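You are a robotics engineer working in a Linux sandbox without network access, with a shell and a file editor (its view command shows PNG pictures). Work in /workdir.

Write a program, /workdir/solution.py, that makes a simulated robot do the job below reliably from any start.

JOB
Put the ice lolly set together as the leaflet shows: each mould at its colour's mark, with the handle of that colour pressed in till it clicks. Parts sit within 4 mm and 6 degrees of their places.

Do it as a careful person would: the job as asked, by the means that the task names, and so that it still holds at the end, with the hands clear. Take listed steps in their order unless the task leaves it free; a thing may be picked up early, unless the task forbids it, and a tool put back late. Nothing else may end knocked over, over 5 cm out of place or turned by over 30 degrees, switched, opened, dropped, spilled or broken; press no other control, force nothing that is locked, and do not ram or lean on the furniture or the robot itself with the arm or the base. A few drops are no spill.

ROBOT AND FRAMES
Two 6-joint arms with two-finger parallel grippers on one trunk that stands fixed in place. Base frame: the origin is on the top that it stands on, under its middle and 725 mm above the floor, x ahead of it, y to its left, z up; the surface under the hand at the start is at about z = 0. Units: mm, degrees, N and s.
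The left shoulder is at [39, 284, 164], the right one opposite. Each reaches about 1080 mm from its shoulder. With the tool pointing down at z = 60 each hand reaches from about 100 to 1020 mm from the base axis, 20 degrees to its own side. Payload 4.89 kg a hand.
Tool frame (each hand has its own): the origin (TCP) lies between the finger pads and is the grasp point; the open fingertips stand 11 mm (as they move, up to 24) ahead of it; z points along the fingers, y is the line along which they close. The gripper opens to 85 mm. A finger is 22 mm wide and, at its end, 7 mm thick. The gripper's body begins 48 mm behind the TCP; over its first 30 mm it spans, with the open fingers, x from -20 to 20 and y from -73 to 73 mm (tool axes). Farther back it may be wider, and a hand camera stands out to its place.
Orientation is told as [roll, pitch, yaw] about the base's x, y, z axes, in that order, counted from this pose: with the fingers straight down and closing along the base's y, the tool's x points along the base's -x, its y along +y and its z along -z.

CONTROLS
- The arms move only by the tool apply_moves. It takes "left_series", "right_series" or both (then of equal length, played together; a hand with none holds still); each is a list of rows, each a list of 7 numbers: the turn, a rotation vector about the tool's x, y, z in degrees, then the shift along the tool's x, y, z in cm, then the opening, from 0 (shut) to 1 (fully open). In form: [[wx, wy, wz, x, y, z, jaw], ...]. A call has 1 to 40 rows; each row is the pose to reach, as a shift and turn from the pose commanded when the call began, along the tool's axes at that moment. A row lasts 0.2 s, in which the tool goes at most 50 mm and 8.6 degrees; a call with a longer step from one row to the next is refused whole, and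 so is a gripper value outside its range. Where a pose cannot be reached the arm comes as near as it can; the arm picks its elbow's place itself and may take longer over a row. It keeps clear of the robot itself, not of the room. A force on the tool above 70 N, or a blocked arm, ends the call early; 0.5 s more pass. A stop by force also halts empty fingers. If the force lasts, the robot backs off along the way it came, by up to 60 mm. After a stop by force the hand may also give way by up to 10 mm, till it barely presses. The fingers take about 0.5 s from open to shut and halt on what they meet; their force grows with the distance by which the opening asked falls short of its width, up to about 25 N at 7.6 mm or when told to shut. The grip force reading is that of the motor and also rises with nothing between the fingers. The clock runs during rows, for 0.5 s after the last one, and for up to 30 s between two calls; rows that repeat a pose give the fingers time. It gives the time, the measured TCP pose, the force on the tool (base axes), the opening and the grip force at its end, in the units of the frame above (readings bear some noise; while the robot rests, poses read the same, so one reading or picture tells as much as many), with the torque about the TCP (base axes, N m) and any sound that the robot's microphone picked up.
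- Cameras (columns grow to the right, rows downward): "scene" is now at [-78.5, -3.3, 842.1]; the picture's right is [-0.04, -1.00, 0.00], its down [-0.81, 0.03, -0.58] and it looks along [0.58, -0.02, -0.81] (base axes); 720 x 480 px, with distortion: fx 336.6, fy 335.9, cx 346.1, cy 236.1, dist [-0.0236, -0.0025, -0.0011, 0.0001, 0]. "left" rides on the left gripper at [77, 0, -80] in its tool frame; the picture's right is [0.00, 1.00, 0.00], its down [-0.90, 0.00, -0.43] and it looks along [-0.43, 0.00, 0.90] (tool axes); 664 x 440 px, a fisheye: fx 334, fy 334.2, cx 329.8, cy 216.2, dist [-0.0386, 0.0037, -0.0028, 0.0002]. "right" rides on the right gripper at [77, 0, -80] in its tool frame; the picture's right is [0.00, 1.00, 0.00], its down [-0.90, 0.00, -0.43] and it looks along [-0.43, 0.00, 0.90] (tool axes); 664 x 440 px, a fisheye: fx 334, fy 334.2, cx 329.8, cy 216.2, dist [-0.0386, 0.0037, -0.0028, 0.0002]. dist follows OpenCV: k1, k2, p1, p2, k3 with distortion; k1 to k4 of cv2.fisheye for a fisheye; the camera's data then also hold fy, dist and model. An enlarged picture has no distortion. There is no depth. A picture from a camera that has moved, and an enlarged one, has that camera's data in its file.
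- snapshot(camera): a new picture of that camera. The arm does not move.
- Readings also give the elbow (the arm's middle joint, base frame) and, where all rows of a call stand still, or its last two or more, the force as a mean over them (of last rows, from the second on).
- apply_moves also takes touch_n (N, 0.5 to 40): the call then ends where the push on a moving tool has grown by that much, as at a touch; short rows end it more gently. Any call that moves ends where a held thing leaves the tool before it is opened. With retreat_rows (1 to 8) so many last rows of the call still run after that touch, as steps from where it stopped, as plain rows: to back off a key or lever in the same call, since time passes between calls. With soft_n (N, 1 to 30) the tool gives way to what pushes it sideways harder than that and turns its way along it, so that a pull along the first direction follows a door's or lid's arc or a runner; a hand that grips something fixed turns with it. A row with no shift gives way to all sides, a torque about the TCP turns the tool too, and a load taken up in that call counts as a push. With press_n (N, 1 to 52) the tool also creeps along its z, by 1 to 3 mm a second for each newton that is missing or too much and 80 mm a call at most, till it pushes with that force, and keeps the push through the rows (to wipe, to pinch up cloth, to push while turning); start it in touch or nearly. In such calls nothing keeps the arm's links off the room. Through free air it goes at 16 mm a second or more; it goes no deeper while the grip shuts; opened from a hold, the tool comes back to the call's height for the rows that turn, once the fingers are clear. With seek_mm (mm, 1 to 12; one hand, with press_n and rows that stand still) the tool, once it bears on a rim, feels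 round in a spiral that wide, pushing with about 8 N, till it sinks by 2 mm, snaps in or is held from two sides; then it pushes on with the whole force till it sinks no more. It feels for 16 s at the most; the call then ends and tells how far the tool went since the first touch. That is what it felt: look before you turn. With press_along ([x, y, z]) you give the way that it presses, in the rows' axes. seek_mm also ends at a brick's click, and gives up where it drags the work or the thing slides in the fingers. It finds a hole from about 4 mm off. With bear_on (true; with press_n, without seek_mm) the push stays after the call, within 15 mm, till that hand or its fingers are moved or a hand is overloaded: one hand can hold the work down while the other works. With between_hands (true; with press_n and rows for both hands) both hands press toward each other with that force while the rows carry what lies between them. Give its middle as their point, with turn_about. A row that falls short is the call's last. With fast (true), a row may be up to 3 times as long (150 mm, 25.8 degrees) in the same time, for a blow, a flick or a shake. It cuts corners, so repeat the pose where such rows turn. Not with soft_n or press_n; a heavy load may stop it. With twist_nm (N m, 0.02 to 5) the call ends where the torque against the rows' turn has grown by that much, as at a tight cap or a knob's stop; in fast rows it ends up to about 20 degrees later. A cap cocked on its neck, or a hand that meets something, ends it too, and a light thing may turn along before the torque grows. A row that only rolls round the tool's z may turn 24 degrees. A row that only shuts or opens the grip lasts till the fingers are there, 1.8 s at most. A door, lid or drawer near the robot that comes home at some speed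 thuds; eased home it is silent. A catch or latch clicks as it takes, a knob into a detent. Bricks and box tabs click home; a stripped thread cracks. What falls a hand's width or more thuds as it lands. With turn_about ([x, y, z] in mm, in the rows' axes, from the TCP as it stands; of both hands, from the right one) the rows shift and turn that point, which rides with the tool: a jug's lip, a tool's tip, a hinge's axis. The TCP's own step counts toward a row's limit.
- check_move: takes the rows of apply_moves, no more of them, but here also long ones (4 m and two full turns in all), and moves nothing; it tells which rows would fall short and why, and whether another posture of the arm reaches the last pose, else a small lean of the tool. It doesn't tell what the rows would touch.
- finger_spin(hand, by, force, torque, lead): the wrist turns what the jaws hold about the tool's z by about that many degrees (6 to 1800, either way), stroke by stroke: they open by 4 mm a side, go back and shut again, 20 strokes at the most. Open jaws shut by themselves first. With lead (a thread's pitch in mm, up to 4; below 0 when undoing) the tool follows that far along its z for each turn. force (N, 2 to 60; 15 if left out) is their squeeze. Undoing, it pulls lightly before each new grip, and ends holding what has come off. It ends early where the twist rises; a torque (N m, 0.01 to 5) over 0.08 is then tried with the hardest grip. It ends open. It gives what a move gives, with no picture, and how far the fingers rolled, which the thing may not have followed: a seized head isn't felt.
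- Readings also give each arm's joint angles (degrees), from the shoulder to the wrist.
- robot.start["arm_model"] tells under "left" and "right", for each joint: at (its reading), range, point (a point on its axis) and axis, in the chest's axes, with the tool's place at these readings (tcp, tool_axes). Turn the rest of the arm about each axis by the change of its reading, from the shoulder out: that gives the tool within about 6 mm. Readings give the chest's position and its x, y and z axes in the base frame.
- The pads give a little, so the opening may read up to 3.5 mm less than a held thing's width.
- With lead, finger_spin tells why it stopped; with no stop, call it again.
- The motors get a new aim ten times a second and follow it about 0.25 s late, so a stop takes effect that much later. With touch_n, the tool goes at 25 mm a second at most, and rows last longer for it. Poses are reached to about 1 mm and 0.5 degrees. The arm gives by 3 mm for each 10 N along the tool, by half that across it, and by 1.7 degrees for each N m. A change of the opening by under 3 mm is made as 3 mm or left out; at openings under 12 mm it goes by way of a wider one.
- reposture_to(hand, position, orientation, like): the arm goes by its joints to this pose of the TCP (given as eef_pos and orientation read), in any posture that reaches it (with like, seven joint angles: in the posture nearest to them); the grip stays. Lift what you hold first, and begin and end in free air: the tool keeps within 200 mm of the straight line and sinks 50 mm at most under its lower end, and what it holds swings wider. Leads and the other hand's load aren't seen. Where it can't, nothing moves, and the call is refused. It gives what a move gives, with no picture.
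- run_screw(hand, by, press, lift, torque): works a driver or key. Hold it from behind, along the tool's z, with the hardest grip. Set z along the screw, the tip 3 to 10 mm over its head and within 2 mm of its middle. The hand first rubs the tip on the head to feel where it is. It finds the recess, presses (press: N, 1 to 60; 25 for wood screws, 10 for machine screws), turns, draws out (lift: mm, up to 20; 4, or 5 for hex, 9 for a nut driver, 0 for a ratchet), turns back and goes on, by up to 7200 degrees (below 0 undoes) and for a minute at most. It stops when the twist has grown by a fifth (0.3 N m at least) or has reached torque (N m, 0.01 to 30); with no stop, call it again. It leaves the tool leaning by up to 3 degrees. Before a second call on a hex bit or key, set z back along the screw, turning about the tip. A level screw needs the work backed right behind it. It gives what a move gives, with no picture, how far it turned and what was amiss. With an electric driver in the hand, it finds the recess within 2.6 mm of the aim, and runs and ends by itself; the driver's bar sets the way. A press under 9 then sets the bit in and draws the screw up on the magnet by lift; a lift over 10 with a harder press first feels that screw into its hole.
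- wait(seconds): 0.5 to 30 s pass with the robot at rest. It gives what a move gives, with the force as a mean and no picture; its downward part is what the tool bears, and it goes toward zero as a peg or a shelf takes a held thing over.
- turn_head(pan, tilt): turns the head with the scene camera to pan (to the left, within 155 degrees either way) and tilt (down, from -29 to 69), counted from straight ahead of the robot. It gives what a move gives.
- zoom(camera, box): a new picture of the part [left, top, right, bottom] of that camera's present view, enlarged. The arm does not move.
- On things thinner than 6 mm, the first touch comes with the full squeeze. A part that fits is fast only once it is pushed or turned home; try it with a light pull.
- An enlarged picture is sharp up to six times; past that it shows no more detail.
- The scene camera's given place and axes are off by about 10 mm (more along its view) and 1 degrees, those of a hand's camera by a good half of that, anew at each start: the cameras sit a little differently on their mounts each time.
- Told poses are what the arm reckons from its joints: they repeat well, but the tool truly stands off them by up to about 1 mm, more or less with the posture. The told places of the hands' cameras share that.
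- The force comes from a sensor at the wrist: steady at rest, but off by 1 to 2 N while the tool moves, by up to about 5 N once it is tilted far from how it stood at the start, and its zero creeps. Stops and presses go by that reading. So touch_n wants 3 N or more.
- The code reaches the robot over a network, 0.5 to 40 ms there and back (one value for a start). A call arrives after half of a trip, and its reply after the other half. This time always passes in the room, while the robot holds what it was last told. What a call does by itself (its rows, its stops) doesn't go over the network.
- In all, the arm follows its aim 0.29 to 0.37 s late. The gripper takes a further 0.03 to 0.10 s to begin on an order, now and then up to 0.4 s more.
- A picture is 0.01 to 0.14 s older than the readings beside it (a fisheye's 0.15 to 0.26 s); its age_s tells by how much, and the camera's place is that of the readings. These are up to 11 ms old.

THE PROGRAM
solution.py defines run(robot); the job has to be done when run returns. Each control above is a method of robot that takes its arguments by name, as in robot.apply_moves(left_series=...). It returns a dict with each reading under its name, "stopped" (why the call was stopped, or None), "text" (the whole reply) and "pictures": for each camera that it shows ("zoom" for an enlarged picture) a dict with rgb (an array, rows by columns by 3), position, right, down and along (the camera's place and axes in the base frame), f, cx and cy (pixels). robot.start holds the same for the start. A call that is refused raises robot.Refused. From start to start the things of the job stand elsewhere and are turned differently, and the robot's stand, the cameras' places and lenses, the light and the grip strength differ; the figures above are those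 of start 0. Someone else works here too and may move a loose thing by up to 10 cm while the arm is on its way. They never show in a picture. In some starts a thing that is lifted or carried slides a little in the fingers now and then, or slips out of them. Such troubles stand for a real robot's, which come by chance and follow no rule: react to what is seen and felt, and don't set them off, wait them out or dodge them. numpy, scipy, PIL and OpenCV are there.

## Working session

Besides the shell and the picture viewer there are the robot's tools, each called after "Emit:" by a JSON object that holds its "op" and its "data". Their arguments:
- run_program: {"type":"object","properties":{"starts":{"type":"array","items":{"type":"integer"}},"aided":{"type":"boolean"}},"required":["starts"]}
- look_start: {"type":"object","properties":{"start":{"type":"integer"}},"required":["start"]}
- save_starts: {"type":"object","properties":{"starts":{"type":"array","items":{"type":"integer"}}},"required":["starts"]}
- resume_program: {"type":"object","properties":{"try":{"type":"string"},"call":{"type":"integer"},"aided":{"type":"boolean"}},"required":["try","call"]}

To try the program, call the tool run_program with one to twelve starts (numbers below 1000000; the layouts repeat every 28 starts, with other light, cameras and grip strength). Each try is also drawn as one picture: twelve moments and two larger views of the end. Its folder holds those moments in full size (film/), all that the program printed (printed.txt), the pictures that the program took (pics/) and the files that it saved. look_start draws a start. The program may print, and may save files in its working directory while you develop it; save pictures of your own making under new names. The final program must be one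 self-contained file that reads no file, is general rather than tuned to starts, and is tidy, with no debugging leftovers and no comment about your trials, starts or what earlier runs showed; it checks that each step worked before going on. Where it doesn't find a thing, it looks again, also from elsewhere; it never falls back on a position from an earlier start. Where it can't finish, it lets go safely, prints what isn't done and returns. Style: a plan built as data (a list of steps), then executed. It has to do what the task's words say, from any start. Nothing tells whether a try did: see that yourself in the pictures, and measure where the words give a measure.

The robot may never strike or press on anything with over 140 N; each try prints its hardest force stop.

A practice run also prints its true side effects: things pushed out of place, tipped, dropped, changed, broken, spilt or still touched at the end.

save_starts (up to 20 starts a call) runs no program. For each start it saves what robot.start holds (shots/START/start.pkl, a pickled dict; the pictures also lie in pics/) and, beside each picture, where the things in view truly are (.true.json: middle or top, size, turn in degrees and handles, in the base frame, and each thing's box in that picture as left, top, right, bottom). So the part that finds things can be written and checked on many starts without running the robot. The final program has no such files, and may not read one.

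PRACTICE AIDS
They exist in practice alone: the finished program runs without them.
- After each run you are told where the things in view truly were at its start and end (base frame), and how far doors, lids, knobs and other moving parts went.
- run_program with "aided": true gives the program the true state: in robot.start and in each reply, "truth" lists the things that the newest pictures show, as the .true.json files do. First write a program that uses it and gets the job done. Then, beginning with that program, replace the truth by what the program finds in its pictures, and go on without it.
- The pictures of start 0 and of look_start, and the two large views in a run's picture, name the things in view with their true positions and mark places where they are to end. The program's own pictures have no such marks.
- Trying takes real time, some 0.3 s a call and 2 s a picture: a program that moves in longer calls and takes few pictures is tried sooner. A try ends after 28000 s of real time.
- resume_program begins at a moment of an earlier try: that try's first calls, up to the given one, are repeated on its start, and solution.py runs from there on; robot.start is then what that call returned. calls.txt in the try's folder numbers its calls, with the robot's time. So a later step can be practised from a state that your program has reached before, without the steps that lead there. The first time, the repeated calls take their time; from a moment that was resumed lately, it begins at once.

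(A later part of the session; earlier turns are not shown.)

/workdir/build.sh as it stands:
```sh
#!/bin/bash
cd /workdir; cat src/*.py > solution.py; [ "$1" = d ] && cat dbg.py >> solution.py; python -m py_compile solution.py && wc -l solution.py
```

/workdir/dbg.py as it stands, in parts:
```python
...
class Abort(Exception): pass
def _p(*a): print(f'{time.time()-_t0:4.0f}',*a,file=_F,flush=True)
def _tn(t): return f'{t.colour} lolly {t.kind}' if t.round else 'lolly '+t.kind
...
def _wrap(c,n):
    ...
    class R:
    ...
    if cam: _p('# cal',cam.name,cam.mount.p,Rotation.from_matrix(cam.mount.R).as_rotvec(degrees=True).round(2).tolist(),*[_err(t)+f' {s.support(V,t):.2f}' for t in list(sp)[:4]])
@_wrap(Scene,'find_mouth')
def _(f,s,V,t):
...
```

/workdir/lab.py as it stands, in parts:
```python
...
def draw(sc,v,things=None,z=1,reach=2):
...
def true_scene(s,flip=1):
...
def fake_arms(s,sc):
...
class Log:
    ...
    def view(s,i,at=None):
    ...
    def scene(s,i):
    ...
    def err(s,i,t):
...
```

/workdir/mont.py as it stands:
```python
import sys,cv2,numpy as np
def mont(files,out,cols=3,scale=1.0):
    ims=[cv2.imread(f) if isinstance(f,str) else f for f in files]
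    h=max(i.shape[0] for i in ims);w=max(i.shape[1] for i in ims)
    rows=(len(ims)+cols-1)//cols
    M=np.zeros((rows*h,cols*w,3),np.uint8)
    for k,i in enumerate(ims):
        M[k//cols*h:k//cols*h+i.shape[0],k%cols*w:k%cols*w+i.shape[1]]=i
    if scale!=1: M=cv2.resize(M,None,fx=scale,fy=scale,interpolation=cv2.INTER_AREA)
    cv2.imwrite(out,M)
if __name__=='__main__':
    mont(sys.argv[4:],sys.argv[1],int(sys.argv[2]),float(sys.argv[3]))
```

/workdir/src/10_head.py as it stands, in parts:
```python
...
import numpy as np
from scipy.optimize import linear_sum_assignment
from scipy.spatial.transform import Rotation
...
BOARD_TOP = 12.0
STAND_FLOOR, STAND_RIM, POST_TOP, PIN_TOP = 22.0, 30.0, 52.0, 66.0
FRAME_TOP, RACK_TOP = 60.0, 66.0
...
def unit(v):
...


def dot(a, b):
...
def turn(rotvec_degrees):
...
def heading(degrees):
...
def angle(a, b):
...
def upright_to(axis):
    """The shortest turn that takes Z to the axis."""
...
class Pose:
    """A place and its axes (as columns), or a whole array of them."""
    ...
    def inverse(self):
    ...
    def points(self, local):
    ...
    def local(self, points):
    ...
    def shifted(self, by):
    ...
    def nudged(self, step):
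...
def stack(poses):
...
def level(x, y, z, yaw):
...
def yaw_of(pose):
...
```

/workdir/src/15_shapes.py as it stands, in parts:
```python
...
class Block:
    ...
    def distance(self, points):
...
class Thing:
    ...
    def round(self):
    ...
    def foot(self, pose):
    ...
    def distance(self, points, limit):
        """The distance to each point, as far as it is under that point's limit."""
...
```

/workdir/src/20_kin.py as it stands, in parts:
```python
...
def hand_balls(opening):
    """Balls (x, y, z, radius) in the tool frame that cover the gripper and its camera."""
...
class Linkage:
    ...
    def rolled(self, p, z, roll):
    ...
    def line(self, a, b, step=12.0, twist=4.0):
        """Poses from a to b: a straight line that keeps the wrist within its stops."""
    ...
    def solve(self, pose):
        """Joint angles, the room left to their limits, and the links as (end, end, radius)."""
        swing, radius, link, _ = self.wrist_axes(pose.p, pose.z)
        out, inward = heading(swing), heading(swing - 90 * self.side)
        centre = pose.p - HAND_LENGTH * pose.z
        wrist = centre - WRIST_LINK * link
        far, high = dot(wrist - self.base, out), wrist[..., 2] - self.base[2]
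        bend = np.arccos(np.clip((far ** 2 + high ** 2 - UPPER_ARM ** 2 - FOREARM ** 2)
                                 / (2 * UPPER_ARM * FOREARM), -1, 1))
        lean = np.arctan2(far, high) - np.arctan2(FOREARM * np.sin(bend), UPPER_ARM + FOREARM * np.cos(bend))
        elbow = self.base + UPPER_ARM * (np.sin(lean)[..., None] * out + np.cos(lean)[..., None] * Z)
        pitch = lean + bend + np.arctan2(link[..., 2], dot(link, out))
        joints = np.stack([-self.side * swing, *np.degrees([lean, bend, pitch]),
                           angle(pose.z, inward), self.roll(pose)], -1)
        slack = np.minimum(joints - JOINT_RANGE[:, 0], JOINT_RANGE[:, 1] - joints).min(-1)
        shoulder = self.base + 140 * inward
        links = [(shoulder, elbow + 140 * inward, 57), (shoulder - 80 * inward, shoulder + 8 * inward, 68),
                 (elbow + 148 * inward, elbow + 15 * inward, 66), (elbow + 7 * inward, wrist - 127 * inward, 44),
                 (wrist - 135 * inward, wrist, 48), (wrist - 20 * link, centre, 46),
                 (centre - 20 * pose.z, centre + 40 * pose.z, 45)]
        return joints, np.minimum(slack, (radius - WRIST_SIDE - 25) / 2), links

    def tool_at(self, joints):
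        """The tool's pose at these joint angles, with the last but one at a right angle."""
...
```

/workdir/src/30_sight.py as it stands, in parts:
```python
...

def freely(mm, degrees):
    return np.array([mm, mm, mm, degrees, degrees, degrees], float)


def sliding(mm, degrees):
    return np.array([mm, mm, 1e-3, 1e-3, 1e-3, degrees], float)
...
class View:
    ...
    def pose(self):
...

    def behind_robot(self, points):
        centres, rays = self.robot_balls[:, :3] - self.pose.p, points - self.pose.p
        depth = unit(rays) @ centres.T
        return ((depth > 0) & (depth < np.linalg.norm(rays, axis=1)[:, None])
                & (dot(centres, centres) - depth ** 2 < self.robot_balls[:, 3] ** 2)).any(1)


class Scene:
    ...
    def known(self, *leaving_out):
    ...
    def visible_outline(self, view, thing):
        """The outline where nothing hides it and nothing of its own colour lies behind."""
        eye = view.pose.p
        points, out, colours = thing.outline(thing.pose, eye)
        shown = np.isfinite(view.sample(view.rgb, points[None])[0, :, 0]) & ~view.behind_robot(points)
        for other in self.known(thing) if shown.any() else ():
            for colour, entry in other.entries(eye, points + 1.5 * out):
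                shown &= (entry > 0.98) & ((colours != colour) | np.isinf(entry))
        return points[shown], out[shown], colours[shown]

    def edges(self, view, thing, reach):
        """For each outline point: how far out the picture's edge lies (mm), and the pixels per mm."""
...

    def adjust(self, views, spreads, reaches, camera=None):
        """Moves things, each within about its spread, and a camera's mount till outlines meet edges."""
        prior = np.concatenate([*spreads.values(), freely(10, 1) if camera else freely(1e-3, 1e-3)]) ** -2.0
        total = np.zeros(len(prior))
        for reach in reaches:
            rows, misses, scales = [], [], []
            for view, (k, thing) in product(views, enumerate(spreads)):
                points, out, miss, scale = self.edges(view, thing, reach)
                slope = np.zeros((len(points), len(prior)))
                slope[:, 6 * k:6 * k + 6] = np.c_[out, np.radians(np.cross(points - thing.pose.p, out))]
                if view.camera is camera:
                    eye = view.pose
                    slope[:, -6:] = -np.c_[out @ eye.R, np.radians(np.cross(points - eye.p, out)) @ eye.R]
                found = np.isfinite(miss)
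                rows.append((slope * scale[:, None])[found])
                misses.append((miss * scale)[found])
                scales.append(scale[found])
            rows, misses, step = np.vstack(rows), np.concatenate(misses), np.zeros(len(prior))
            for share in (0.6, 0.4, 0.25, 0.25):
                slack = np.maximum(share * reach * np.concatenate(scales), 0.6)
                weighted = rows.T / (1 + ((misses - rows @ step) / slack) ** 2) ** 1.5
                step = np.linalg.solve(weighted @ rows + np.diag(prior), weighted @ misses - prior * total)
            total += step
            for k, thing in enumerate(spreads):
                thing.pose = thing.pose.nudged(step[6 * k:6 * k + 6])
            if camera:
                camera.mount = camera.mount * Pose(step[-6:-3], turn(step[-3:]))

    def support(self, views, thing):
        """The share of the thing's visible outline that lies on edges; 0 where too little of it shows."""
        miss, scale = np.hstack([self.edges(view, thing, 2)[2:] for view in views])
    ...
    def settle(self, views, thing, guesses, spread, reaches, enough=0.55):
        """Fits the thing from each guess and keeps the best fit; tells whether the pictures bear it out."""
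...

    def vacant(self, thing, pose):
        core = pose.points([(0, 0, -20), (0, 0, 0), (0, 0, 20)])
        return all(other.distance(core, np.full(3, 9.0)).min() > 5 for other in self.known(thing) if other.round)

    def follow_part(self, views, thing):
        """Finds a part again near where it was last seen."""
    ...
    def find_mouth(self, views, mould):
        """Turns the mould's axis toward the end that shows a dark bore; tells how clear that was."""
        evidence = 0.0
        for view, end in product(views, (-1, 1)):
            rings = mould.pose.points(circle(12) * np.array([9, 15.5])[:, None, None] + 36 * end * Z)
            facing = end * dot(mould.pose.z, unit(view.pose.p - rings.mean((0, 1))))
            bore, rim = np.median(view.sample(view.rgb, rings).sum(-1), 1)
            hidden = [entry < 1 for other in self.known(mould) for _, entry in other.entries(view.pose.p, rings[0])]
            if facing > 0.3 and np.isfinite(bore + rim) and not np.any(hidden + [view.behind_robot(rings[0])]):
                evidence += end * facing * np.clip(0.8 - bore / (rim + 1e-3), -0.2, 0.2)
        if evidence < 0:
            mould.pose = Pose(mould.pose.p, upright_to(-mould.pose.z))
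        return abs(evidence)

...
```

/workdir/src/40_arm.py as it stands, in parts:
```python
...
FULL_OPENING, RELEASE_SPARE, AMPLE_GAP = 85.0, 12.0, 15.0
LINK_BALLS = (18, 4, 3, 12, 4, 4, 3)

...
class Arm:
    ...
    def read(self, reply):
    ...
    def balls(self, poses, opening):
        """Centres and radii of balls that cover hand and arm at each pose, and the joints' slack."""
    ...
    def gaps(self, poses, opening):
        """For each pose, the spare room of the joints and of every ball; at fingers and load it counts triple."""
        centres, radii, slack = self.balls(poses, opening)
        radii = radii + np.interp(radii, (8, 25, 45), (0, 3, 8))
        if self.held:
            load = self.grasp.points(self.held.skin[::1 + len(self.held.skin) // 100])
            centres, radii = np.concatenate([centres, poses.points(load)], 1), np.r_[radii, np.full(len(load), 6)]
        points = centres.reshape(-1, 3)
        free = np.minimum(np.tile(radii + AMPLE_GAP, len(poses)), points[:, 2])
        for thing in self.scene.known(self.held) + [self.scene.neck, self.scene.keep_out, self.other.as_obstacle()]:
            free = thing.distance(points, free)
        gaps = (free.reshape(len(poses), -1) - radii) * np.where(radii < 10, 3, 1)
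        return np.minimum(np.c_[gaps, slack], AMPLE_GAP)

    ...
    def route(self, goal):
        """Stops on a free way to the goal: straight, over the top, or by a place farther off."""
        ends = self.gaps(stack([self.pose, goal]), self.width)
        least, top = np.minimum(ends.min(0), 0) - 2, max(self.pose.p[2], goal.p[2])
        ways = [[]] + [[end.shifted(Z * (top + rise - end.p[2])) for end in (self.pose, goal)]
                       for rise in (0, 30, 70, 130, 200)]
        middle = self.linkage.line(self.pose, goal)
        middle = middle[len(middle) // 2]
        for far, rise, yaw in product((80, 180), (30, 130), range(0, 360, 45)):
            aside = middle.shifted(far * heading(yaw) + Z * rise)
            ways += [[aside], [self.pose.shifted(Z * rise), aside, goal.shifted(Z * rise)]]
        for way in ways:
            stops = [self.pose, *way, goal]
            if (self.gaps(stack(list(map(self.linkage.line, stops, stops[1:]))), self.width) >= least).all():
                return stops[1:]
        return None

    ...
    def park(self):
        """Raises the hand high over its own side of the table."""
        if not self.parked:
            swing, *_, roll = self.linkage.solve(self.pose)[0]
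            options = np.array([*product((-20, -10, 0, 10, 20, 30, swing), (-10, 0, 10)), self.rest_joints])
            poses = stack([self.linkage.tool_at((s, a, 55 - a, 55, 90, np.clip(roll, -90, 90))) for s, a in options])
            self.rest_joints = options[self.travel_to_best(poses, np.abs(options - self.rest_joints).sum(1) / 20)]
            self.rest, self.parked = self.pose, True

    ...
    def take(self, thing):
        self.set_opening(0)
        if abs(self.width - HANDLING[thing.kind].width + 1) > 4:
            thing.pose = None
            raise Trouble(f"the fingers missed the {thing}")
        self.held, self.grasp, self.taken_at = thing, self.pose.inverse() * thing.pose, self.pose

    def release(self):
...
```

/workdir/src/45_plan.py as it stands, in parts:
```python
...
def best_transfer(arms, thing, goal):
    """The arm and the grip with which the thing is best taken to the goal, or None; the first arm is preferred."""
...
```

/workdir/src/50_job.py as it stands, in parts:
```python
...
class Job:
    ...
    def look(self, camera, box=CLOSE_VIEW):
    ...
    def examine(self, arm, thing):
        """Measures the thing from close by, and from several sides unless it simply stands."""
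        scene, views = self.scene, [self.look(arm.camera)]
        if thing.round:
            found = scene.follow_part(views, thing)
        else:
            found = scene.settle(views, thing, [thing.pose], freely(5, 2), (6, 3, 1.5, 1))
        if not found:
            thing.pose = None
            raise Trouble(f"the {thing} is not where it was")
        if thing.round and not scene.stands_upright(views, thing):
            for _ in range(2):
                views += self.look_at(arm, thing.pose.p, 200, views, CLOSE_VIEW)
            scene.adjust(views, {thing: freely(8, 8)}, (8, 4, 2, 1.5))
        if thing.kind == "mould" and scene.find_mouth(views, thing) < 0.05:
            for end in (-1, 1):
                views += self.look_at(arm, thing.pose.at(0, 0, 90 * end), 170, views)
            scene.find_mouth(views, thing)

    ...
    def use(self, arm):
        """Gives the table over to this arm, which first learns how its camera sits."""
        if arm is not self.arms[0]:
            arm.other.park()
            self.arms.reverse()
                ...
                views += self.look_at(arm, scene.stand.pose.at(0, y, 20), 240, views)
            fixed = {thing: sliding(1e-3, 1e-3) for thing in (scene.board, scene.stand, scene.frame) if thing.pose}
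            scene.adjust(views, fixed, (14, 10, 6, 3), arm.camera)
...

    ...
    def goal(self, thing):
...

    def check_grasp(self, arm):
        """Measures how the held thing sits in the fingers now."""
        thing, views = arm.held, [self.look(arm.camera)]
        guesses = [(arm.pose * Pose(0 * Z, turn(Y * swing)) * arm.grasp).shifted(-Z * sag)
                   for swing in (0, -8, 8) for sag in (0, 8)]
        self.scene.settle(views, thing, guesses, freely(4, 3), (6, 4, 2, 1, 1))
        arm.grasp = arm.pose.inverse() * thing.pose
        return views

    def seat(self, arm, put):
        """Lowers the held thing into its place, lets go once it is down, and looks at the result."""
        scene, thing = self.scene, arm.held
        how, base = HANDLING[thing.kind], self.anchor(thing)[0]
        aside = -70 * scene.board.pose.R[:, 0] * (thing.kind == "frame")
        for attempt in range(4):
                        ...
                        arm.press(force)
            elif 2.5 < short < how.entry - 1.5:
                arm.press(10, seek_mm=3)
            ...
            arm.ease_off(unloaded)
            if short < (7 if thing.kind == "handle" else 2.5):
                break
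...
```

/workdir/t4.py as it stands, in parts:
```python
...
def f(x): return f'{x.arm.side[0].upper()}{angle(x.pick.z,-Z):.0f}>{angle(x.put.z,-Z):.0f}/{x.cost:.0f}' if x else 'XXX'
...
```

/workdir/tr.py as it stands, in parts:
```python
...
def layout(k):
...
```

View /workdir/m.png

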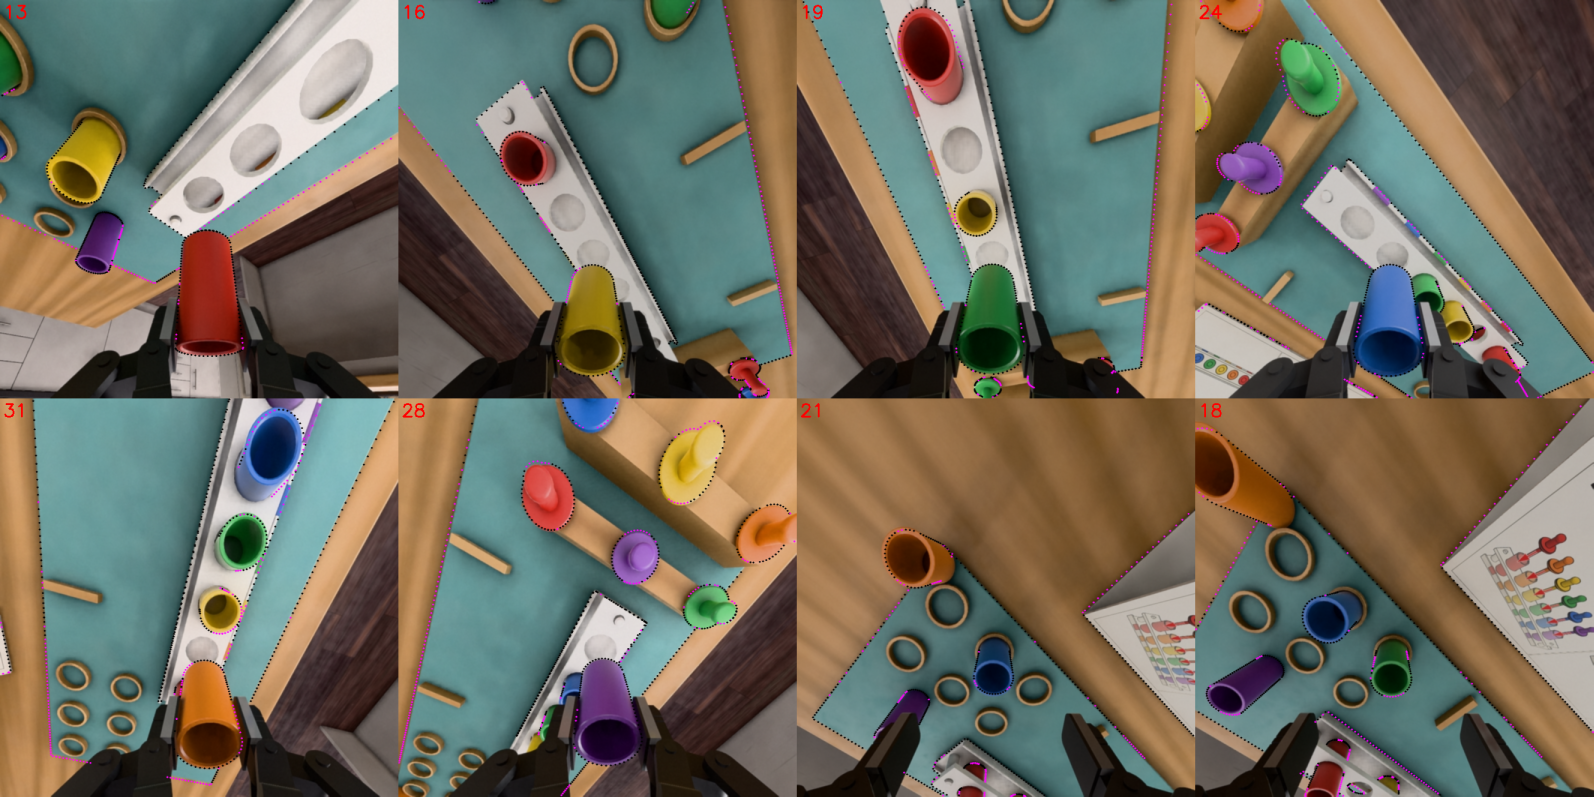

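```bash
cd /workdir && cat > t6.py <<'E'
exec(open('/workdir/lab.py').read())
g=Log('015_start0'); ims=[]
for i in (19,24,31,28):
    sc=g.scene(i); v=g.view(i); t=sc.by[g.L[i]['held']]
    tool=Pose(*g.L[i]['tool'][g.L[i]['cam']][:2])
    print(i,g.err(i,t),sc.support([v],t),(tool.inverse()*t.pose).p)
    a=draw(sc,v,[t],2)[820:1300,500:800]
    sc.adjust([v],{t:freely(4,3)},(6,4,2,1,1)); print(g.err(i,t),sc.support([v],t),(tool.inverse()*t.pose).p)
    ims+=[np.vstack([a,draw(sc,v,[t],2)[820:1300,500:800]])]
mont(ims,'m.png',4,1)
E
python t6.py
```

```text
19 green mould: err [-0.3  0.5 -0.4] tilt 0/1 0.9014084507042254 [-0.1  0.6 30.1]
green mould: err [ 0.5  2.7 -2.8] tilt 2/1 0.9493670886075949 [-2.4  0.5 32.5]
24 blue mould: err [ 0.8 -0.  -0.9] tilt 0/0 0.8266666666666667 [ 0.5  0.2 28.8]
blue mould: err [3.8 2.8 3.5] tilt 6/0 0.8571428571428571 [ 4.7  0.3 24.4]
31 orange mould: err [-0.7  0.6 -0.2] tilt 1/0 0.6285714285714286 [-0.3 -0.6 28.1]
orange mould: err [-0.7  3.6  3.3] tilt 5/0 0.8533333333333334 [ 2.7  0.2 24.6]
28 purple mould: err [ 0.1  0.7 -0.4] tilt 0/0 0.948051948051948 [ 0.7 -0.2 29.3]
purple mould: err [ 0.7  0.1 -1.2] tilt 0/0 0.9324324324324325 [-0.2  0.  30.1]
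```

View /workdir/m.png

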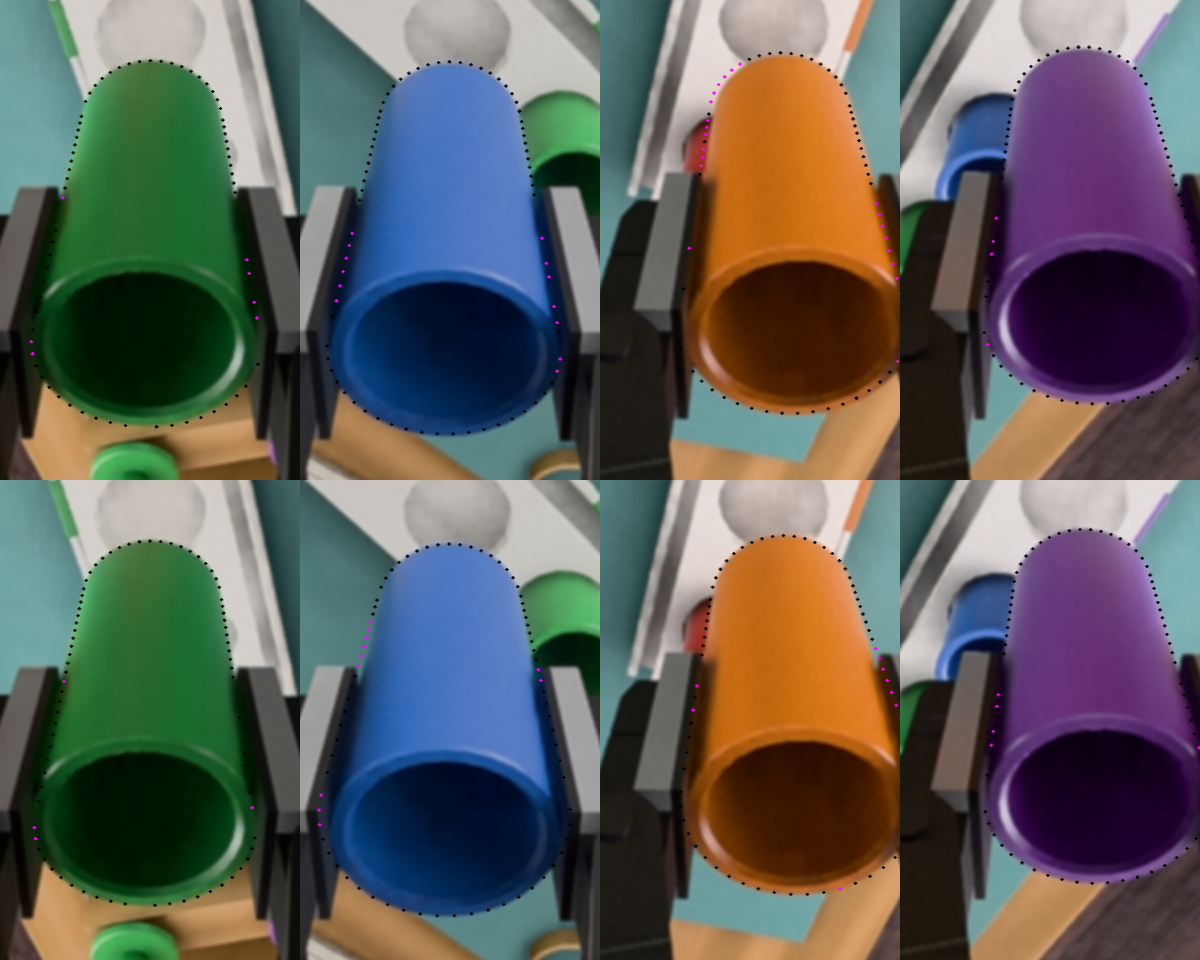

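```bash
cd /workdir && cat > t6.py <<'E'
exec(open('/workdir/lab.py').read())
g=Log('015_start0'); sc=g.scene(30); L,R=fake_arms(0,sc)
print(sc.leaflet.pose.p,yaw_of(sc.leaflet.pose), layout(0)['lolly leaflet'])
L.pose=L.rest=Pose(*g.L[30]['tool']['left'][:2])
for z in (77,125,172):
    P=R.linkage.rolled(np.array([367.5,-382.7,z]),-Z,np.array(86.))
    G=R.gaps(stack([P]),55)[0]; c,r,_=R.balls(P,55); k=np.argsort(G)[:4]; print(R.linkage.solve(P)[0],[(i,G[i].round(1),c[i] if i<len(c) else 0) for i in k])
print(len(hand_balls(55)))
sc=g.scene(15); R.pose=R.rest=Pose(*g.L[15]['tool']['right'][:2]); L.scene=R.scene=sc; L.pose=L.linkage.tool_at((-10,0,55,55,90,90)); L.width=62.4
t=sc.by['orange mould']; x=best_transfer([L],t,level(550,-112,58,0)); goal=x.pick.shifted(Z*77); print(L.linkage.solve(goal)[0])
ln=L.linkage.line(L.pose,goal); G=L.gaps(ln,62); print(G.min(1).round(),G.argmin(1))
E
python t6.py; grep -n . runs/015_start0/calls.txt | sed -n '140,152p' | cut -c1-150; ls runs/015_start0/film
```

```text
[181.4 -35.3   0. ] 3.339117106010719 {'name': 'lolly leaflet', 'centre': [183.0, -34.0, 133.0], 'size': [420.0, 193.0, 265.0], 'yaw': 93.0, 'tilt': 0, 'foot_top_z': [0.0, 265.0], 'box': [328, -144, 666, 61]}
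[-18.7 -16.5 146.6 130.1  90.   86. ] [(np.int64(36), np.float64(1.6), array([  78.1, -278.4,  259.9])), (np.int64(35), np.float64(2.0), array([  84.8, -280.7,  235.9])), (np.int64(53), np.float64(5.9), array([ 107.6, -279.9,  164. ])), (np.int64(34), np.float64(8.6), array([  91.5, -282.9,  211.9]))]
[-18.7 -22.7 141.6 118.8  90.   86. ] [(np.int64(53), np.float64(5.9), array([ 107.6, -279.9,  164. ])), (np.int64(35), np.float64(7.8), array([  77.5, -278.2,  233.2])), (np.int64(36), np.float64(9.3), array([  68.4, -275.1,  256.2])), (np.int64(34), np.float64(12.4), array([  86.7, -281.3,  210.1]))]
[-18.7 -26.7 136.  109.3  90.   86. ] [(np.int64(53), np.float64(5.9), array([ 107.6, -279.9,  164. ])), (np.int64(35), np.float64(11.7), array([  73.1, -276.7,  231. ])), (np.int64(36), np.float64(14.4), array([  62.5, -273.1,  253.4])), (np.int64(34), np.float64(14.9), array([  83.7, -280.3,  208.7]))]
32
[59.7 54.  40.4 97.7 88.6 89.9]
[ 15.  15.  15.  15.  15.  15.  15.  15.  15.  15.  15.  15.  15.  15.  15.  15.  15.  15.  15.  15.  15.  15.  15.  15.  15.  15.  15.  15.  15.  15.  15.  15.  15.  15.  15.  15.  15.  15.  15.
  15.  15.  15.  15.  15.  15.  15.  11.   4.  -4. -12. -20. -27. -32. -35. -34. -31. -25. -19. -14.  -8.  -2.   4.  10.  15.  15.  15.  15.  15.  15.  15.  15.  15.  13.] [16 16 16 16 16 16 16 16 16 16 16 16 16 16 16 16 16 16 16 16 16 16 16 16 16 16 16 16 16 16 16 16 16 16 16 16 16 16 16 16 16 16 16 16 16 16 76 76 77 77 77 77 77 77 77 77 77 77 77 77 77 77 77 16 16 16
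 16 16 16 16 16 16 54]
140:140 279.8 s apply_moves
141:141 279.9 s zoom
142:142 283.6 s apply_moves
143:143 285.3 s apply_moves
144:144 285.3 s zoom
145:145 287.2 s apply_moves
146:146 288.3 s apply_moves
147:147 291.8 s apply_moves
148:148 293.4 s apply_moves
149:149 295.7 s apply_moves
150:150 298.4 s apply_moves
151:151 298.4 s zoom
152:152 299.8 s apply_moves
00_0s.png
01_30s.png
02_55s.png
03_74s.png
04_93s.png
05_120s.png
06_144s.png
07_183s.png
08_216s.png
09_258s.png
10_323s.png
11_360s.png
```

```bash
cd /workdir && cat > t6.py <<'E'
exec(open('/workdir/lab.py').read())
sc=true_scene(0); L,R=fake_arms(0,sc); K=R.linkage
W=[K.rolled(np.array(p),-Z,np.array(r)) for p,r in (((549.6,95.4,181),96.),((367,-383,148),88.),((367.5,-382.7,125),86.),((367.5,-382.7,77),86.),((368,-382.7,172),86.),((550,-113,183),94.))]
S=sc.leaflet.pose.points(sc.leaflet.skin)
for a,b in zip(W,W[1:]):
    best=[]
    for P in K.line(a,b):
        q,_,links=K.solve(P); inward=heading(-K.side*(q[0]+90))
        for n,(u,v,r) in enumerate(links):
            ax=unit(v-u); t=np.clip((S-u)@ax,0,np.linalg.norm(v-u)); d=S-u-t[:,None]*ax; k=np.linalg.norm(d,axis=1).argmin()
            best.append((round(np.linalg.norm(d[k])-r,1),n,round(t[k]),round(d[k]@inward),round(d[k]@np.cross(ax,inward)),str(S[k]),str(q[:3])))
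    print(min(best)); print('    ',min(x for x in best if x[1]!=min(best)[1]))
E
python t6.py; python mont.py m.png 2 1 runs/015_start0/film/09_258s.png runs/015_start0/film/10_323s.png
```

```text
(np.float64(14.6), 1, 88, 54, 0, '[ 171.9 -244.9  202.5]', '[-18.8 -25.  139. ]')
     (np.float64(19.0), 0, 78, 50, -57, '[ 139.3 -246.6  259.1]', '[-18.8 -25.  139. ]')
(np.float64(14.7), 1, 88, 54, 0, '[ 171.9 -244.9  202.5]', '[-18.7 -22.7 141.6]')
     (np.float64(16.8), 0, 80, 50, -55, '[ 139.3 -246.6  259.1]', '[-18.7 -22.7 141.6]')
(np.float64(10.4), 0, 86, 50, -46, '[ 139.3 -246.6  259.1]', '[-18.7 -16.5 146.6]')
     (np.float64(14.7), 1, 88, 54, 0, '[ 171.9 -244.9  202.5]', '[-18.7 -16.5 146.6]')
(np.float64(12.2), 0, 84, 50, -48, '[ 139.3 -246.6  259.1]', '[-18.7 -18.3 145.4]')
     (np.float64(14.8), 1, 88, 54, 0, '[ 171.9 -244.9  202.5]', '[-18.7 -18.3 145.4]')
(np.float64(18.5), 1, 88, 52, 0, '[ 171.9 -244.9  202.5]', '[-16.4 -25.  135.1]')
     (np.float64(24.0), 0, 75, 49, -65, '[ 139.3 -246.6  259.1]', '[-16.4 -25.  135.1]')
```

View /workdir/m.png

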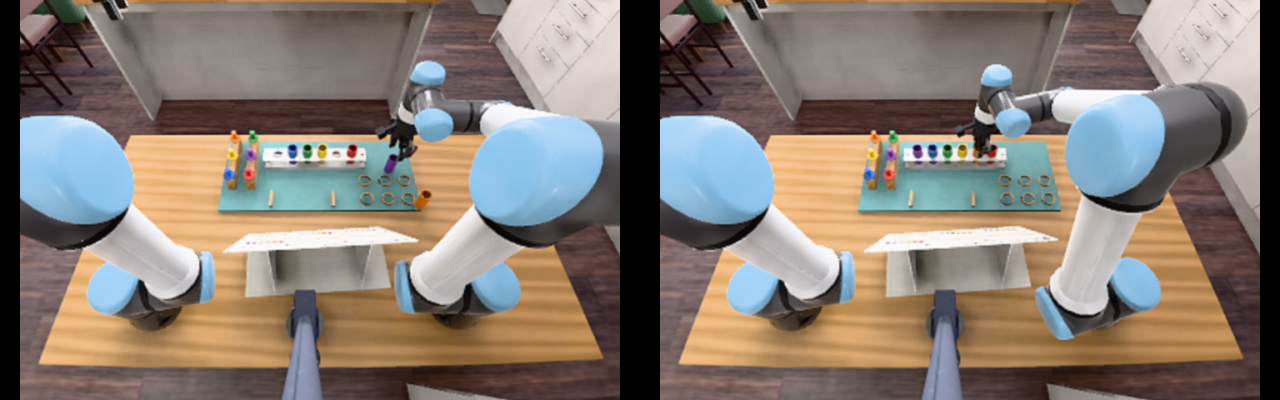

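```bash
cd /workdir && cat > ed.py <<'E'
import glob
def sub(f,*pairs):
    p=glob.glob(f'/workdir/src/{f}*.py')[0] if f[0].isdigit() else '/workdir/'+f; s=open(p).read()
    for a,b in zip(pairs[::2],pairs[1::2]):
        assert s.count(a)==1,(s.count(a),a); s=s.replace(a,b)
    open(p,'w').write(s)
def fun(f,name,new):
    """replace a def (method or function)"""
    import ast
    p=glob.glob(f'/workdir/src/{f}*.py')[0]; s=open(p).read(); L=s.split('\n')
    n=[x for x in ast.walk(ast.parse(s)) if isinstance(x,ast.FunctionDef) and x.name==name]; assert len(n)==1,(name,len(n)); n=n[0]
    L[n.lineno-1:n.end_lineno+(not new)]=new.strip('\n').split('\n') if new else []
    open(p,'w').write('\n'.join(L))
E
python - <<'E'
from ed import *
sub('10','from scipy.optimize','from scipy.linalg import block_diag\nfrom scipy.optimize')
sub('20','''        links = [(shoulder, elbow + 140 * inward, 57), (shoulder - 80 * inward, shoulder + 8 * inward, 68),
''','''        edge = 30 * (inward + np.cos(lean)[..., None] * out - np.sin(lean)[..., None] * Z)
        links = [(shoulder, elbow + 140 * inward, 57), (shoulder + edge, elbow + 140 * inward + edge, 32),
                 (shoulder - 80 * inward, shoulder + 8 * inward, 68),
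''')
sub('40','LINK_BALLS = (18, 4,','LINK_BALLS = (14, 22, 4,','np.interp(radii, (8, 25, 45), (0, 3, 8))','np.interp(radii, (8, 25, 32), (0, 3, 8))',
'''        least, top = np.minimum(ends.min(0), 0) - 2, max(self.pose.p[2], goal.p[2])
        ways = [[]] + [[end.shifted(Z * (top + rise - end.p[2])) for end in (self.pose, goal)]
                       for rise in (0, 30, 70, 130, 200)]
''','''        heights = np.add.outer((0, 30, 70, 130, 200), sorted((self.pose.p[2], goal.p[2]))[::-1]).ravel()
        ways = [[]] + [[end.shifted(Z * (height - end.p[2])) for end in (self.pose, goal)] for height in heights]
''','''        for way in ways:
            stops = [self.pose, *way, goal]
''','''        for wanted, way in product((10, 0), ways):
            stops, least = [self.pose, *way, goal], np.minimum(ends.min(0), wanted) - 2
''','55 - a, 55, 90','42 - a, 42, 90',
'''        self.held, self.grasp, self.taken_at = thing, self.pose.inverse() * thing.pose, self.pose
''','''        grasp = self.pose.inverse() * thing.pose
        if thing.round:
            grasp = Pose(grasp.p * (1, 0, 1), upright_to(grasp.z * (1, 0, 1)))
        self.held, self.grasp, self.taken_at = thing, grasp, self.pose
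''')
fun('30','freely','''
def freely(mm, degrees):
    """A spread: the likely motions of a thing as columns of shift and turn."""
    return np.diag([mm, mm, mm, degrees, degrees, degrees])
''')
fun('30','sliding','''
def sliding(mm, degrees=0):
    return np.diag([mm, mm, 0, 0, 0, degrees])


def slipping(thing, tool):
    """The spread of a thing between the pads: it may sink, and swing about them."""
    pivot = tool.R[:, 1]
    return 4 * np.column_stack([np.r_[Z, 0 * Z], np.r_[np.radians(np.cross(pivot, thing.pose.p - tool.p)), pivot]])
''')
sub('30','def behind_robot(self, points):','def in_line_with_robot(self, points):','''        centres, rays = self.robot_balls[:, :3] - self.pose.p, points - self.pose.p
        depth = unit(rays) @ centres.T
        return ((depth > 0) & (depth < np.linalg.norm(rays, axis=1)[:, None])
                & (dot(centres, centres) - depth ** 2 < self.robot_balls[:, 3] ** 2)).any(1)
''','''        centres = self.robot_balls[:, :3] - self.pose.p
        depth = unit(points - self.pose.p) @ centres.T
        return ((depth > 0) & (dot(centres, centres) - depth ** 2 < self.robot_balls[:, 3] ** 2)).any(1)
''','~view.behind_robot(points)','~view.in_line_with_robot(points + out)',
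'''            if facing > 0.3 and np.isfinite(bore + rim) and not np.any(hidden + [view.behind_robot(rings[0])]):''',
'''            if facing > 0.3 and np.isfinite(bore + rim) and not np.any(hidden + [view.in_line_with_robot(rings[0])]):''')
fun('30','adjust','''
    def adjust(self, views, spreads, reaches, camera=None):
        """Moves things, each within about its spread, and a camera's mount till outlines meet edges."""
        motions = block_diag(*spreads.values(), freely(10, 1) * bool(camera))
        total = np.zeros(motions.shape[1])
        for reach in reaches:
            rows, misses, scales = [], [], []
            for view, (k, thing) in product(views, enumerate(spreads)):
                points, out, miss, scale = self.edges(view, thing, reach)
                slope = np.zeros((len(points), len(motions)))
                slope[:, 6 * k:6 * k + 6] = np.c_[out, np.radians(np.cross(points - thing.pose.p, out))]
                if view.camera is camera:
                    eye = view.pose
                    slope[:, -6:] = -np.c_[out @ eye.R, np.radians(np.cross(points - eye.p, out)) @ eye.R]
                found = np.isfinite(miss)
                rows.append((slope * scale[:, None])[found] @ motions)
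                misses.append((miss * scale)[found])
                scales.append(scale[found])
            rows, misses, step = np.vstack(rows), np.concatenate(misses), 0 * total
            for share in (0.6, 0.4, 0.25, 0.25):
                slack = np.maximum(share * reach * np.concatenate(scales), 0.6)
                weighted = rows.T / (1 + ((misses - rows @ step) / slack) ** 2) ** 1.5
                step = np.linalg.solve(weighted @ rows + np.eye(len(step)), weighted @ misses - total)
            total += step
            *nudges, remount = (motions @ step).reshape(-1, 6)
            for thing, nudge in zip(spreads, nudges):
                thing.pose = thing.pose.nudged(nudge)
            if camera:
                camera.mount = camera.mount * Pose(remount[:3], turn(remount[3:]))
''')
fun('30','vacant','''
    def vacant(self, thing, pose):
        core = pose.points(np.outer((-20, 0, 20) if thing.kind == "mould" else (18, 26, 34), Z))
        return all(other.distance(core, np.full(3, 9.0)).min() > 5 for other in self.known(thing) if other.round)
''')
fun('30','stands_upright','''
    def floor_under(self, thing):
        """The height at which the part's lower end would rest where it is, if it stood upright."""
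        if thing.kind == "handle":
            return RACK_TOP - 44
        for ground, height in ((self.stand, STAND_FLOOR), (self.board, BOARD_TOP)):
            if ground.pose and (np.abs(ground.pose.local(thing.pose.p)) < ground.solids[0].half)[:2].all():
                return height
        return 0.0

    def stands_upright(self, views, thing):
        """Tries the part as standing straight on what is under it, and keeps that where it fits about as well."""
        upright, sight = Pose(thing.pose.p, np.eye(3)), thing.pose.p - views[-1].pose.p
        drop = self.floor_under(thing) - thing.foot(upright)
        if angle(thing.pose.z, Z) > 8 or abs(drop) > 9:
            return False
        enough = max(0.5, self.support(views, thing) - 0.15)
        return self.settle(views, thing, [upright.shifted(drop * sight / sight[2])], sliding(5), (4, 2, 1.5), enough)
''')
import re
p='src/50_job.py'; s=open(p).read(); s=s.replace('sliding(1e-3, 1e-3)','sliding(0)'); open(p,'w').write(s)
fun('50','check_grasp','''
    def check_grasp(self, arm):
        """Looks whether the held thing has slid in the fingers, and notes how it sits now."""
        thing, views = arm.held, [self.look(arm.camera)]
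        guesses = [(arm.pose * Pose(0 * Z, turn(Y * swing)) * arm.grasp).shifted(-Z * sag)
                   for swing in (0, -8, 8) for sag in (0, 8)]
        spread = slipping(thing, arm.pose) if thing.round else freely(4, 3)
        self.scene.settle(views, thing, guesses, spread, (6, 4, 2, 1))
        change = np.linalg.norm(thing.pose.points(thing.skin) - guesses[0].points(thing.skin), axis=1).max()
        if change > 2 * thing.round:
            arm.grasp = arm.pose.inverse() * thing.pose
        thing.pose = arm.pose * arm.grasp
        return views
''')
sub('50','''            elif 2.5 < short < how.entry - 1.5:''','''            elif how.entry - 6 < short < how.entry + 1:''','''            if short < (7 if thing.kind == "handle" else 2.5):''','''            if short < (7 if thing.round else 2.5):''')
sub('dbg.py','''@_wrap(Scene,'find_mouth')''','''@_wrap(Job,'check_grasp')
def _(f,s,arm):
    t=arm.held; P=t.pose; r=f(s,arm); q=_T.get(_tn(t))
    _p('GRASP',t,'true slide',q and ((q['centre']-P.p)@arm.pose.R,q['tilt']),'seen',(t.pose.p-P.p)@arm.pose.R,f'{angle(t.pose.z,P.z):.1f}'); return r
@_wrap(Scene,'find_mouth')''')
E
./build.sh d; cat t4.py
```

```text
1488 solution.py
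exec(open('lab.py').read())
def f(x): return f'{x.arm.side[0].upper()}{angle(x.pick.z,-Z):.0f}>{angle(x.put.z,-Z):.0f}/{x.cost:.0f}' if x else 'XXX'
for s in map(int,sys.argv[1:]):
  for flip in (1,-1):
    sc=true_scene(s,flip); L,R=fake_arms(s,sc); t0=time.time()
    if flip<0 and all(t.pose.z[2]>.5 for t in sc.parts): continue
    c,r,_=R.balls(stack([R.pose]),85); o=f'{s}/{flip} gap {(sc.leaflet.distance(c[0],r+99)-r).min():.0f}'
    for a in (R,L): a.park()
    for t,g in [(sc.frame,level(0,0,56,0))]+[(sc.moulds[c],level(0,y,58,0)) for c,y in zip(COLOURS,SLOTS)]+[(sc.handles[c],level(0,y,86,0)) for c,y in zip(COLOURS,SLOTS)]:
        g=sc.stand.pose*g; x=best_transfer([L,R],t,g)
        if not x or x.cost>14 or x.arm is R or angle(x.pick.z,-Z)>1: o+=f" {t.colour[0]}{t.kind[0]}{'_' if t.pose.z[2]<.5 else ''}:"+f(x)
        if not x:
            y=best_relay(sc,[L,R],t,g); z=best_clearing(sc,[L,R],[(t,g)]); o+=f'(relay {f(y)} clear {f(z)}'
            if z:
                with supposing(sc.leaflet,z.goal): w=best_transfer([L,R],t,g)
                o+=f' by {sc.leaflet.pose.local(z.goal.p)[1]:.0f} then {f(w)}'
            o+=')'
        t.pose=g
    print(o,f'{time.time()-t0:.0f}s',flush=True)
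```

Emit:
{"op": "run_program", "data": {"starts": [0,2,3,4], "aided": true}}

```text
start 0: the program ran to its end; ended at 447 s after 247 calls; force stops 0; side effects: none; picture: runs/016_start0/film.png
truly, at the start (base frame, mm): lolly frame middle [390.0, 10.0, 30.0], turned 90.0 degrees; red lolly mould middle [514.0, -368.0, 48.0], turned -30.0 degrees; orange lolly mould middle [367.0, -383.0, 48.0], turned 2.0 degrees; yellow lolly mould middle [465.0, -210.0, 48.0], turned 90.0 degrees; green lolly mould middle [390.0, -210.0, 48.0], turned 90.0 degrees; blue lolly mould middle [390.0, -280.0, 48.0], turned 90.0 degrees; purple lolly mould middle [514.0, -302.0, 48.0], turned 13.0 degrees; red lolly handle middle [450.0, 185.0, 64.0], turned 90.0 degrees; orange lolly handle middle [610.0, 250.0, 64.0], turned 90.0 degrees; yellow lolly handle middle [530.0, 250.0, 64.0], turned 90.0 degrees; green lolly handle middle [610.0, 185.0, 64.0], turned 90.0 degrees; blue lolly handle middle [450.0, 250.0, 64.0], turned 90.0 degrees; purple lolly handle middle [530.0, 185.0, 64.0], turned 90.0 degrees; lolly board middle [500.0, -50.0, 33.0], turned 90.0 degrees; lolly stand middle [550.0, -35.0, 39.0], turned 90.0 degrees; lolly leaflet middle [183.0, -34.0, 133.0], turned 93.0 degrees
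truly, at the end (base frame, mm): lolly frame middle [551.0, -34.0, 56.0], turned 90.0 degrees; red lolly mould middle [551.0, -164.0, 58.0], turned 0.0 degrees; orange lolly mould middle [549.0, -112.0, 58.0], turned 78.0 degrees; yellow lolly mould middle [549.0, -60.0, 58.0], turned 105.0 degrees; green lolly mould middle [550.0, -8.0, 58.0], turned 120.0 degrees; blue lolly mould middle [550.0, 44.0, 58.0], turned 120.0 degrees; purple lolly mould middle [551.0, 95.0, 58.0], turned -2.0 degrees; red lolly handle middle [551.0, -164.0, 86.0], turned 60.0 degrees; orange lolly handle middle [549.0, -112.0, 86.0], turned 60.0 degrees; yellow lolly handle middle [549.0, -60.0, 86.0], turned 60.0 degrees; green lolly handle middle [550.0, -8.0, 86.0], turned 75.0 degrees; blue lolly handle middle [550.0, 44.0, 86.0], turned 75.0 degrees; purple lolly handle middle [551.0, 95.0, 86.0], turned 74.0 degrees
The lolly set is put together.

start 2: the program ran to its end; ended at 465 s after 264 calls; force stops 0; side effects: none; picture: runs/016_start2/film.png
truly, at the start (base frame, mm): lolly frame middle [390.0, 10.0, 30.0], turned 90.0 degrees; red lolly mould middle [486.0, -440.0, 36.0], turned -80.0 degrees; orange lolly mould middle [399.0, -421.0, 36.0], turned 65.0 degrees; yellow lolly mould middle [465.0, -210.0, 48.0], turned 90.0 degrees; green lolly mould middle [390.0, -210.0, 48.0], turned 90.0 degrees; blue lolly mould middle [390.0, -280.0, 48.0], turned 90.0 degrees; purple lolly mould middle [465.0, -280.0, 48.0], turned 90.0 degrees; red lolly handle middle [450.0, 185.0, 64.0], turned 90.0 degrees; orange lolly handle middle [610.0, 250.0, 64.0], turned 90.0 degrees; yellow lolly handle middle [530.0, 250.0, 64.0], turned 90.0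 degrees; green lolly handle middle [610.0, 185.0, 64.0], turned 90.0 degrees; blue lolly handle middle [450.0, 250.0, 64.0], turned 90.0 degrees; purple lolly handle middle [530.0, 185.0, 64.0], turned 90.0 degrees; lolly board middle [500.0, -50.0, 33.0], turned 90.0 degrees; lolly stand middle [550.0, -35.0, 39.0], turned 90.0 degrees
truly, at the end (base frame, mm): lolly frame middle [550.0, -35.0, 56.0], turned 90.0 degrees; red lolly mould middle [550.0, -164.0, 58.0], turned -64.0 degrees; orange lolly mould middle [549.0, -114.0, 58.0], turned 79.0 degrees; yellow lolly mould middle [550.0, -61.0, 58.0], turned 90.0 degrees; green lolly mould middle [550.0, -9.0, 58.0], turned 106.0 degrees; blue lolly mould middle [549.0, 45.0, 58.0], turned 105.0 degrees; purple lolly mould middle [549.0, 96.0, 58.0], turned 120.0 degrees; red lolly handle middle [550.0, -164.0, 86.0], turned 59.0 degrees; orange lolly handle middle [549.0, -114.0, 86.0], turned 60.0 degrees; yellow lolly handle middle [530.0, 250.0, 64.0], turned 90.0 degrees; green lolly handle middle [610.0, 185.0, 64.0], turned 90.0 degrees; blue lolly handle middle [450.0, 250.0, 64.0], turned 90.0 degrees; purple lolly handle middle [530.0, 185.0, 64.0], turned 90.0 degrees; lolly board middle [500.0, -50.0, 33.0], turned 90.0 degrees; lolly stand middle [550.0, -35.0, 39.0], turned 90.0 degrees
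purple mould to its mark: the purple mould does not go in
purple mould to its mark: the purple mould does not go in
yellow handle clicked in: the yellow handle is not where it was
ABORT

start 3: the program ran to its end; ended at 498 s after 261 calls; force stops 0; side effects: none; picture: runs/016_start3/film.png
truly, at the start (base frame, mm): lolly frame middle [390.0, 10.0, 30.0], turned 90.0 degrees; red lolly mould middle [415.0, -416.0, 36.0], turned -42.0 degrees; orange lolly mould middle [390.0, -350.0, 48.0], turned 90.0 degrees; yellow lolly mould middle [481.0, -169.0, 48.0], turned 1.0 degrees; green lolly mould middle [390.0, -210.0, 48.0], turned 90.0 degrees; blue lolly mould middle [390.0, -280.0, 48.0], turned 90.0 degrees; purple lolly mould middle [502.0, -305.0, 48.0], turned 126.0 degrees; red lolly handle middle [450.0, 185.0, 64.0], turned 90.0 degrees; orange lolly handle middle [610.0, 250.0, 64.0], turned 90.0 degrees; yellow lolly handle middle [530.0, 250.0, 64.0], turned 90.0 degrees; green lolly handle middle [610.0, 185.0, 64.0], turned 90.0 degrees; blue lolly handle middle [450.0, 250.0, 64.0], turned 90.0 degrees; purple lolly handle middle [530.0, 185.0, 64.0], turned 90.0 degrees; lolly board middle [500.0, -50.0, 33.0], turned 90.0 degrees; lolly stand middle [550.0, -35.0, 39.0], turned 90.0 degrees
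truly, at the end (base frame, mm): lolly frame middle [551.0, -34.0, 56.0], turned 90.0 degrees; red lolly mould middle [550.0, -165.0, 58.0], turned 78.0 degrees; orange lolly mould middle [550.0, -113.0, 58.0], turned 128.0 degrees; yellow lolly mould middle [552.0, -59.0, 58.0], turned 15.0 degrees; green lolly mould middle [550.0, -9.0, 58.0], turned 121.0 degrees; blue lolly mould middle [550.0, 43.0, 58.0], turned 119.0 degrees; purple lolly mould middle [550.0, 95.0, 58.0], turned 96.0 degrees; red lolly handle middle [550.0, -165.0, 86.0], turned 59.0 degrees; orange lolly handle middle [550.0, -113.0, 86.0], turned 60.0 degrees; yellow lolly handle middle [552.0, -59.0, 86.0], turned 61.0 degrees; green lolly handle middle [610.0, 185.0, 64.0], turned 90.0 degrees; blue lolly handle middle [450.0, 250.0, 64.0], turned 90.0 degrees; purple lolly handle middle [530.0, 185.0, 64.0], turned 90.0 degrees; lolly stand middle [550.0, -35.0, 39.0], turned 90.0 degrees; lolly board middle [500.0, -50.0, 33.0], turned 90.0 degrees; lolly leaflet middle [194.0, -50.0, 133.0], turned 94.0 degrees
yellow mould to its mark: the yellow mould slipped out of the fingers
yellow handle clicked in: the yellow handle did not click
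yellow handle clicked in: the yellow handle does not sit in its place
ABORT

start 4: the program ran to its end; ended at 571 s after 306 calls; force stops 0; side effects: none; picture: runs/016_start4/film.png
truly, at the start (base frame, mm): lolly frame middle [390.0, 10.0, 30.0], turned 90.0 degrees; red lolly mould middle [465.0, -350.0, 48.0], turned 90.0 degrees; orange lolly mould middle [422.0, -414.0, 36.0], turned -36.0 degrees; yellow lolly mould middle [465.0, -210.0, 48.0], turned 90.0 degrees; green lolly mould middle [390.0, -210.0, 48.0], turned 90.0 degrees; blue lolly mould middle [390.0, -280.0, 48.0], turned 90.0 degrees; purple lolly mould middle [504.0, -283.0, 48.0], turned 37.0 degrees; red lolly handle middle [450.0, 185.0, 64.0], turned 90.0 degrees; orange lolly handle middle [610.0, 250.0, 64.0], turned 90.0 degrees; yellow lolly handle middle [530.0, 250.0, 64.0], turned 90.0 degrees; green lolly handle middle [610.0, 185.0, 64.0], turned 90.0 degrees; blue lolly handle middle [450.0, 250.0, 64.0], turned 90.0 degrees; purple lolly handle middle [530.0, 185.0, 64.0], turned 90.0 degrees; lolly board middle [500.0, -50.0, 33.0], turned 90.0 degrees; lolly stand middle [550.0, -35.0, 39.0], turned 90.0 degrees; lolly leaflet middle [201.0, -48.0, 133.0], turned 100.0 degrees
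truly, at the end (base frame, mm): lolly frame middle [550.0, -36.0, 56.0], turned 90.0 degrees; red lolly mould middle [548.0, -165.0, 58.0], turned 123.0 degrees; orange lolly mould middle [549.0, -114.0, 58.0], turned -52.0 degrees; yellow lolly mould middle [550.0, -61.0, 58.0], turned 105.0 degrees; green lolly mould middle [548.0, -9.0, 58.0], turned 105.0 degrees; blue lolly mould middle [549.0, 42.0, 58.0], turned 121.0 degrees; purple lolly mould middle [549.0, 93.0, 58.0], turned 52.0 degrees; red lolly handle middle [548.0, -165.0, 86.0], turned 60.0 degrees; orange lolly handle middle [549.0, -114.0, 86.0], turned 56.0 degrees; yellow lolly handle middle [550.0, -61.0, 86.0], turned 60.0 degrees; green lolly handle middle [548.0, -9.0, 86.0], turned 75.0 degrees; blue lolly handle middle [549.0, 42.0, 86.0], turned 75.0 degrees; purple lolly handle middle [549.0, 93.0, 86.0], turned 74.0 degrees
orange handle clicked in: the orange handle did not click
The lolly set is put together.
```

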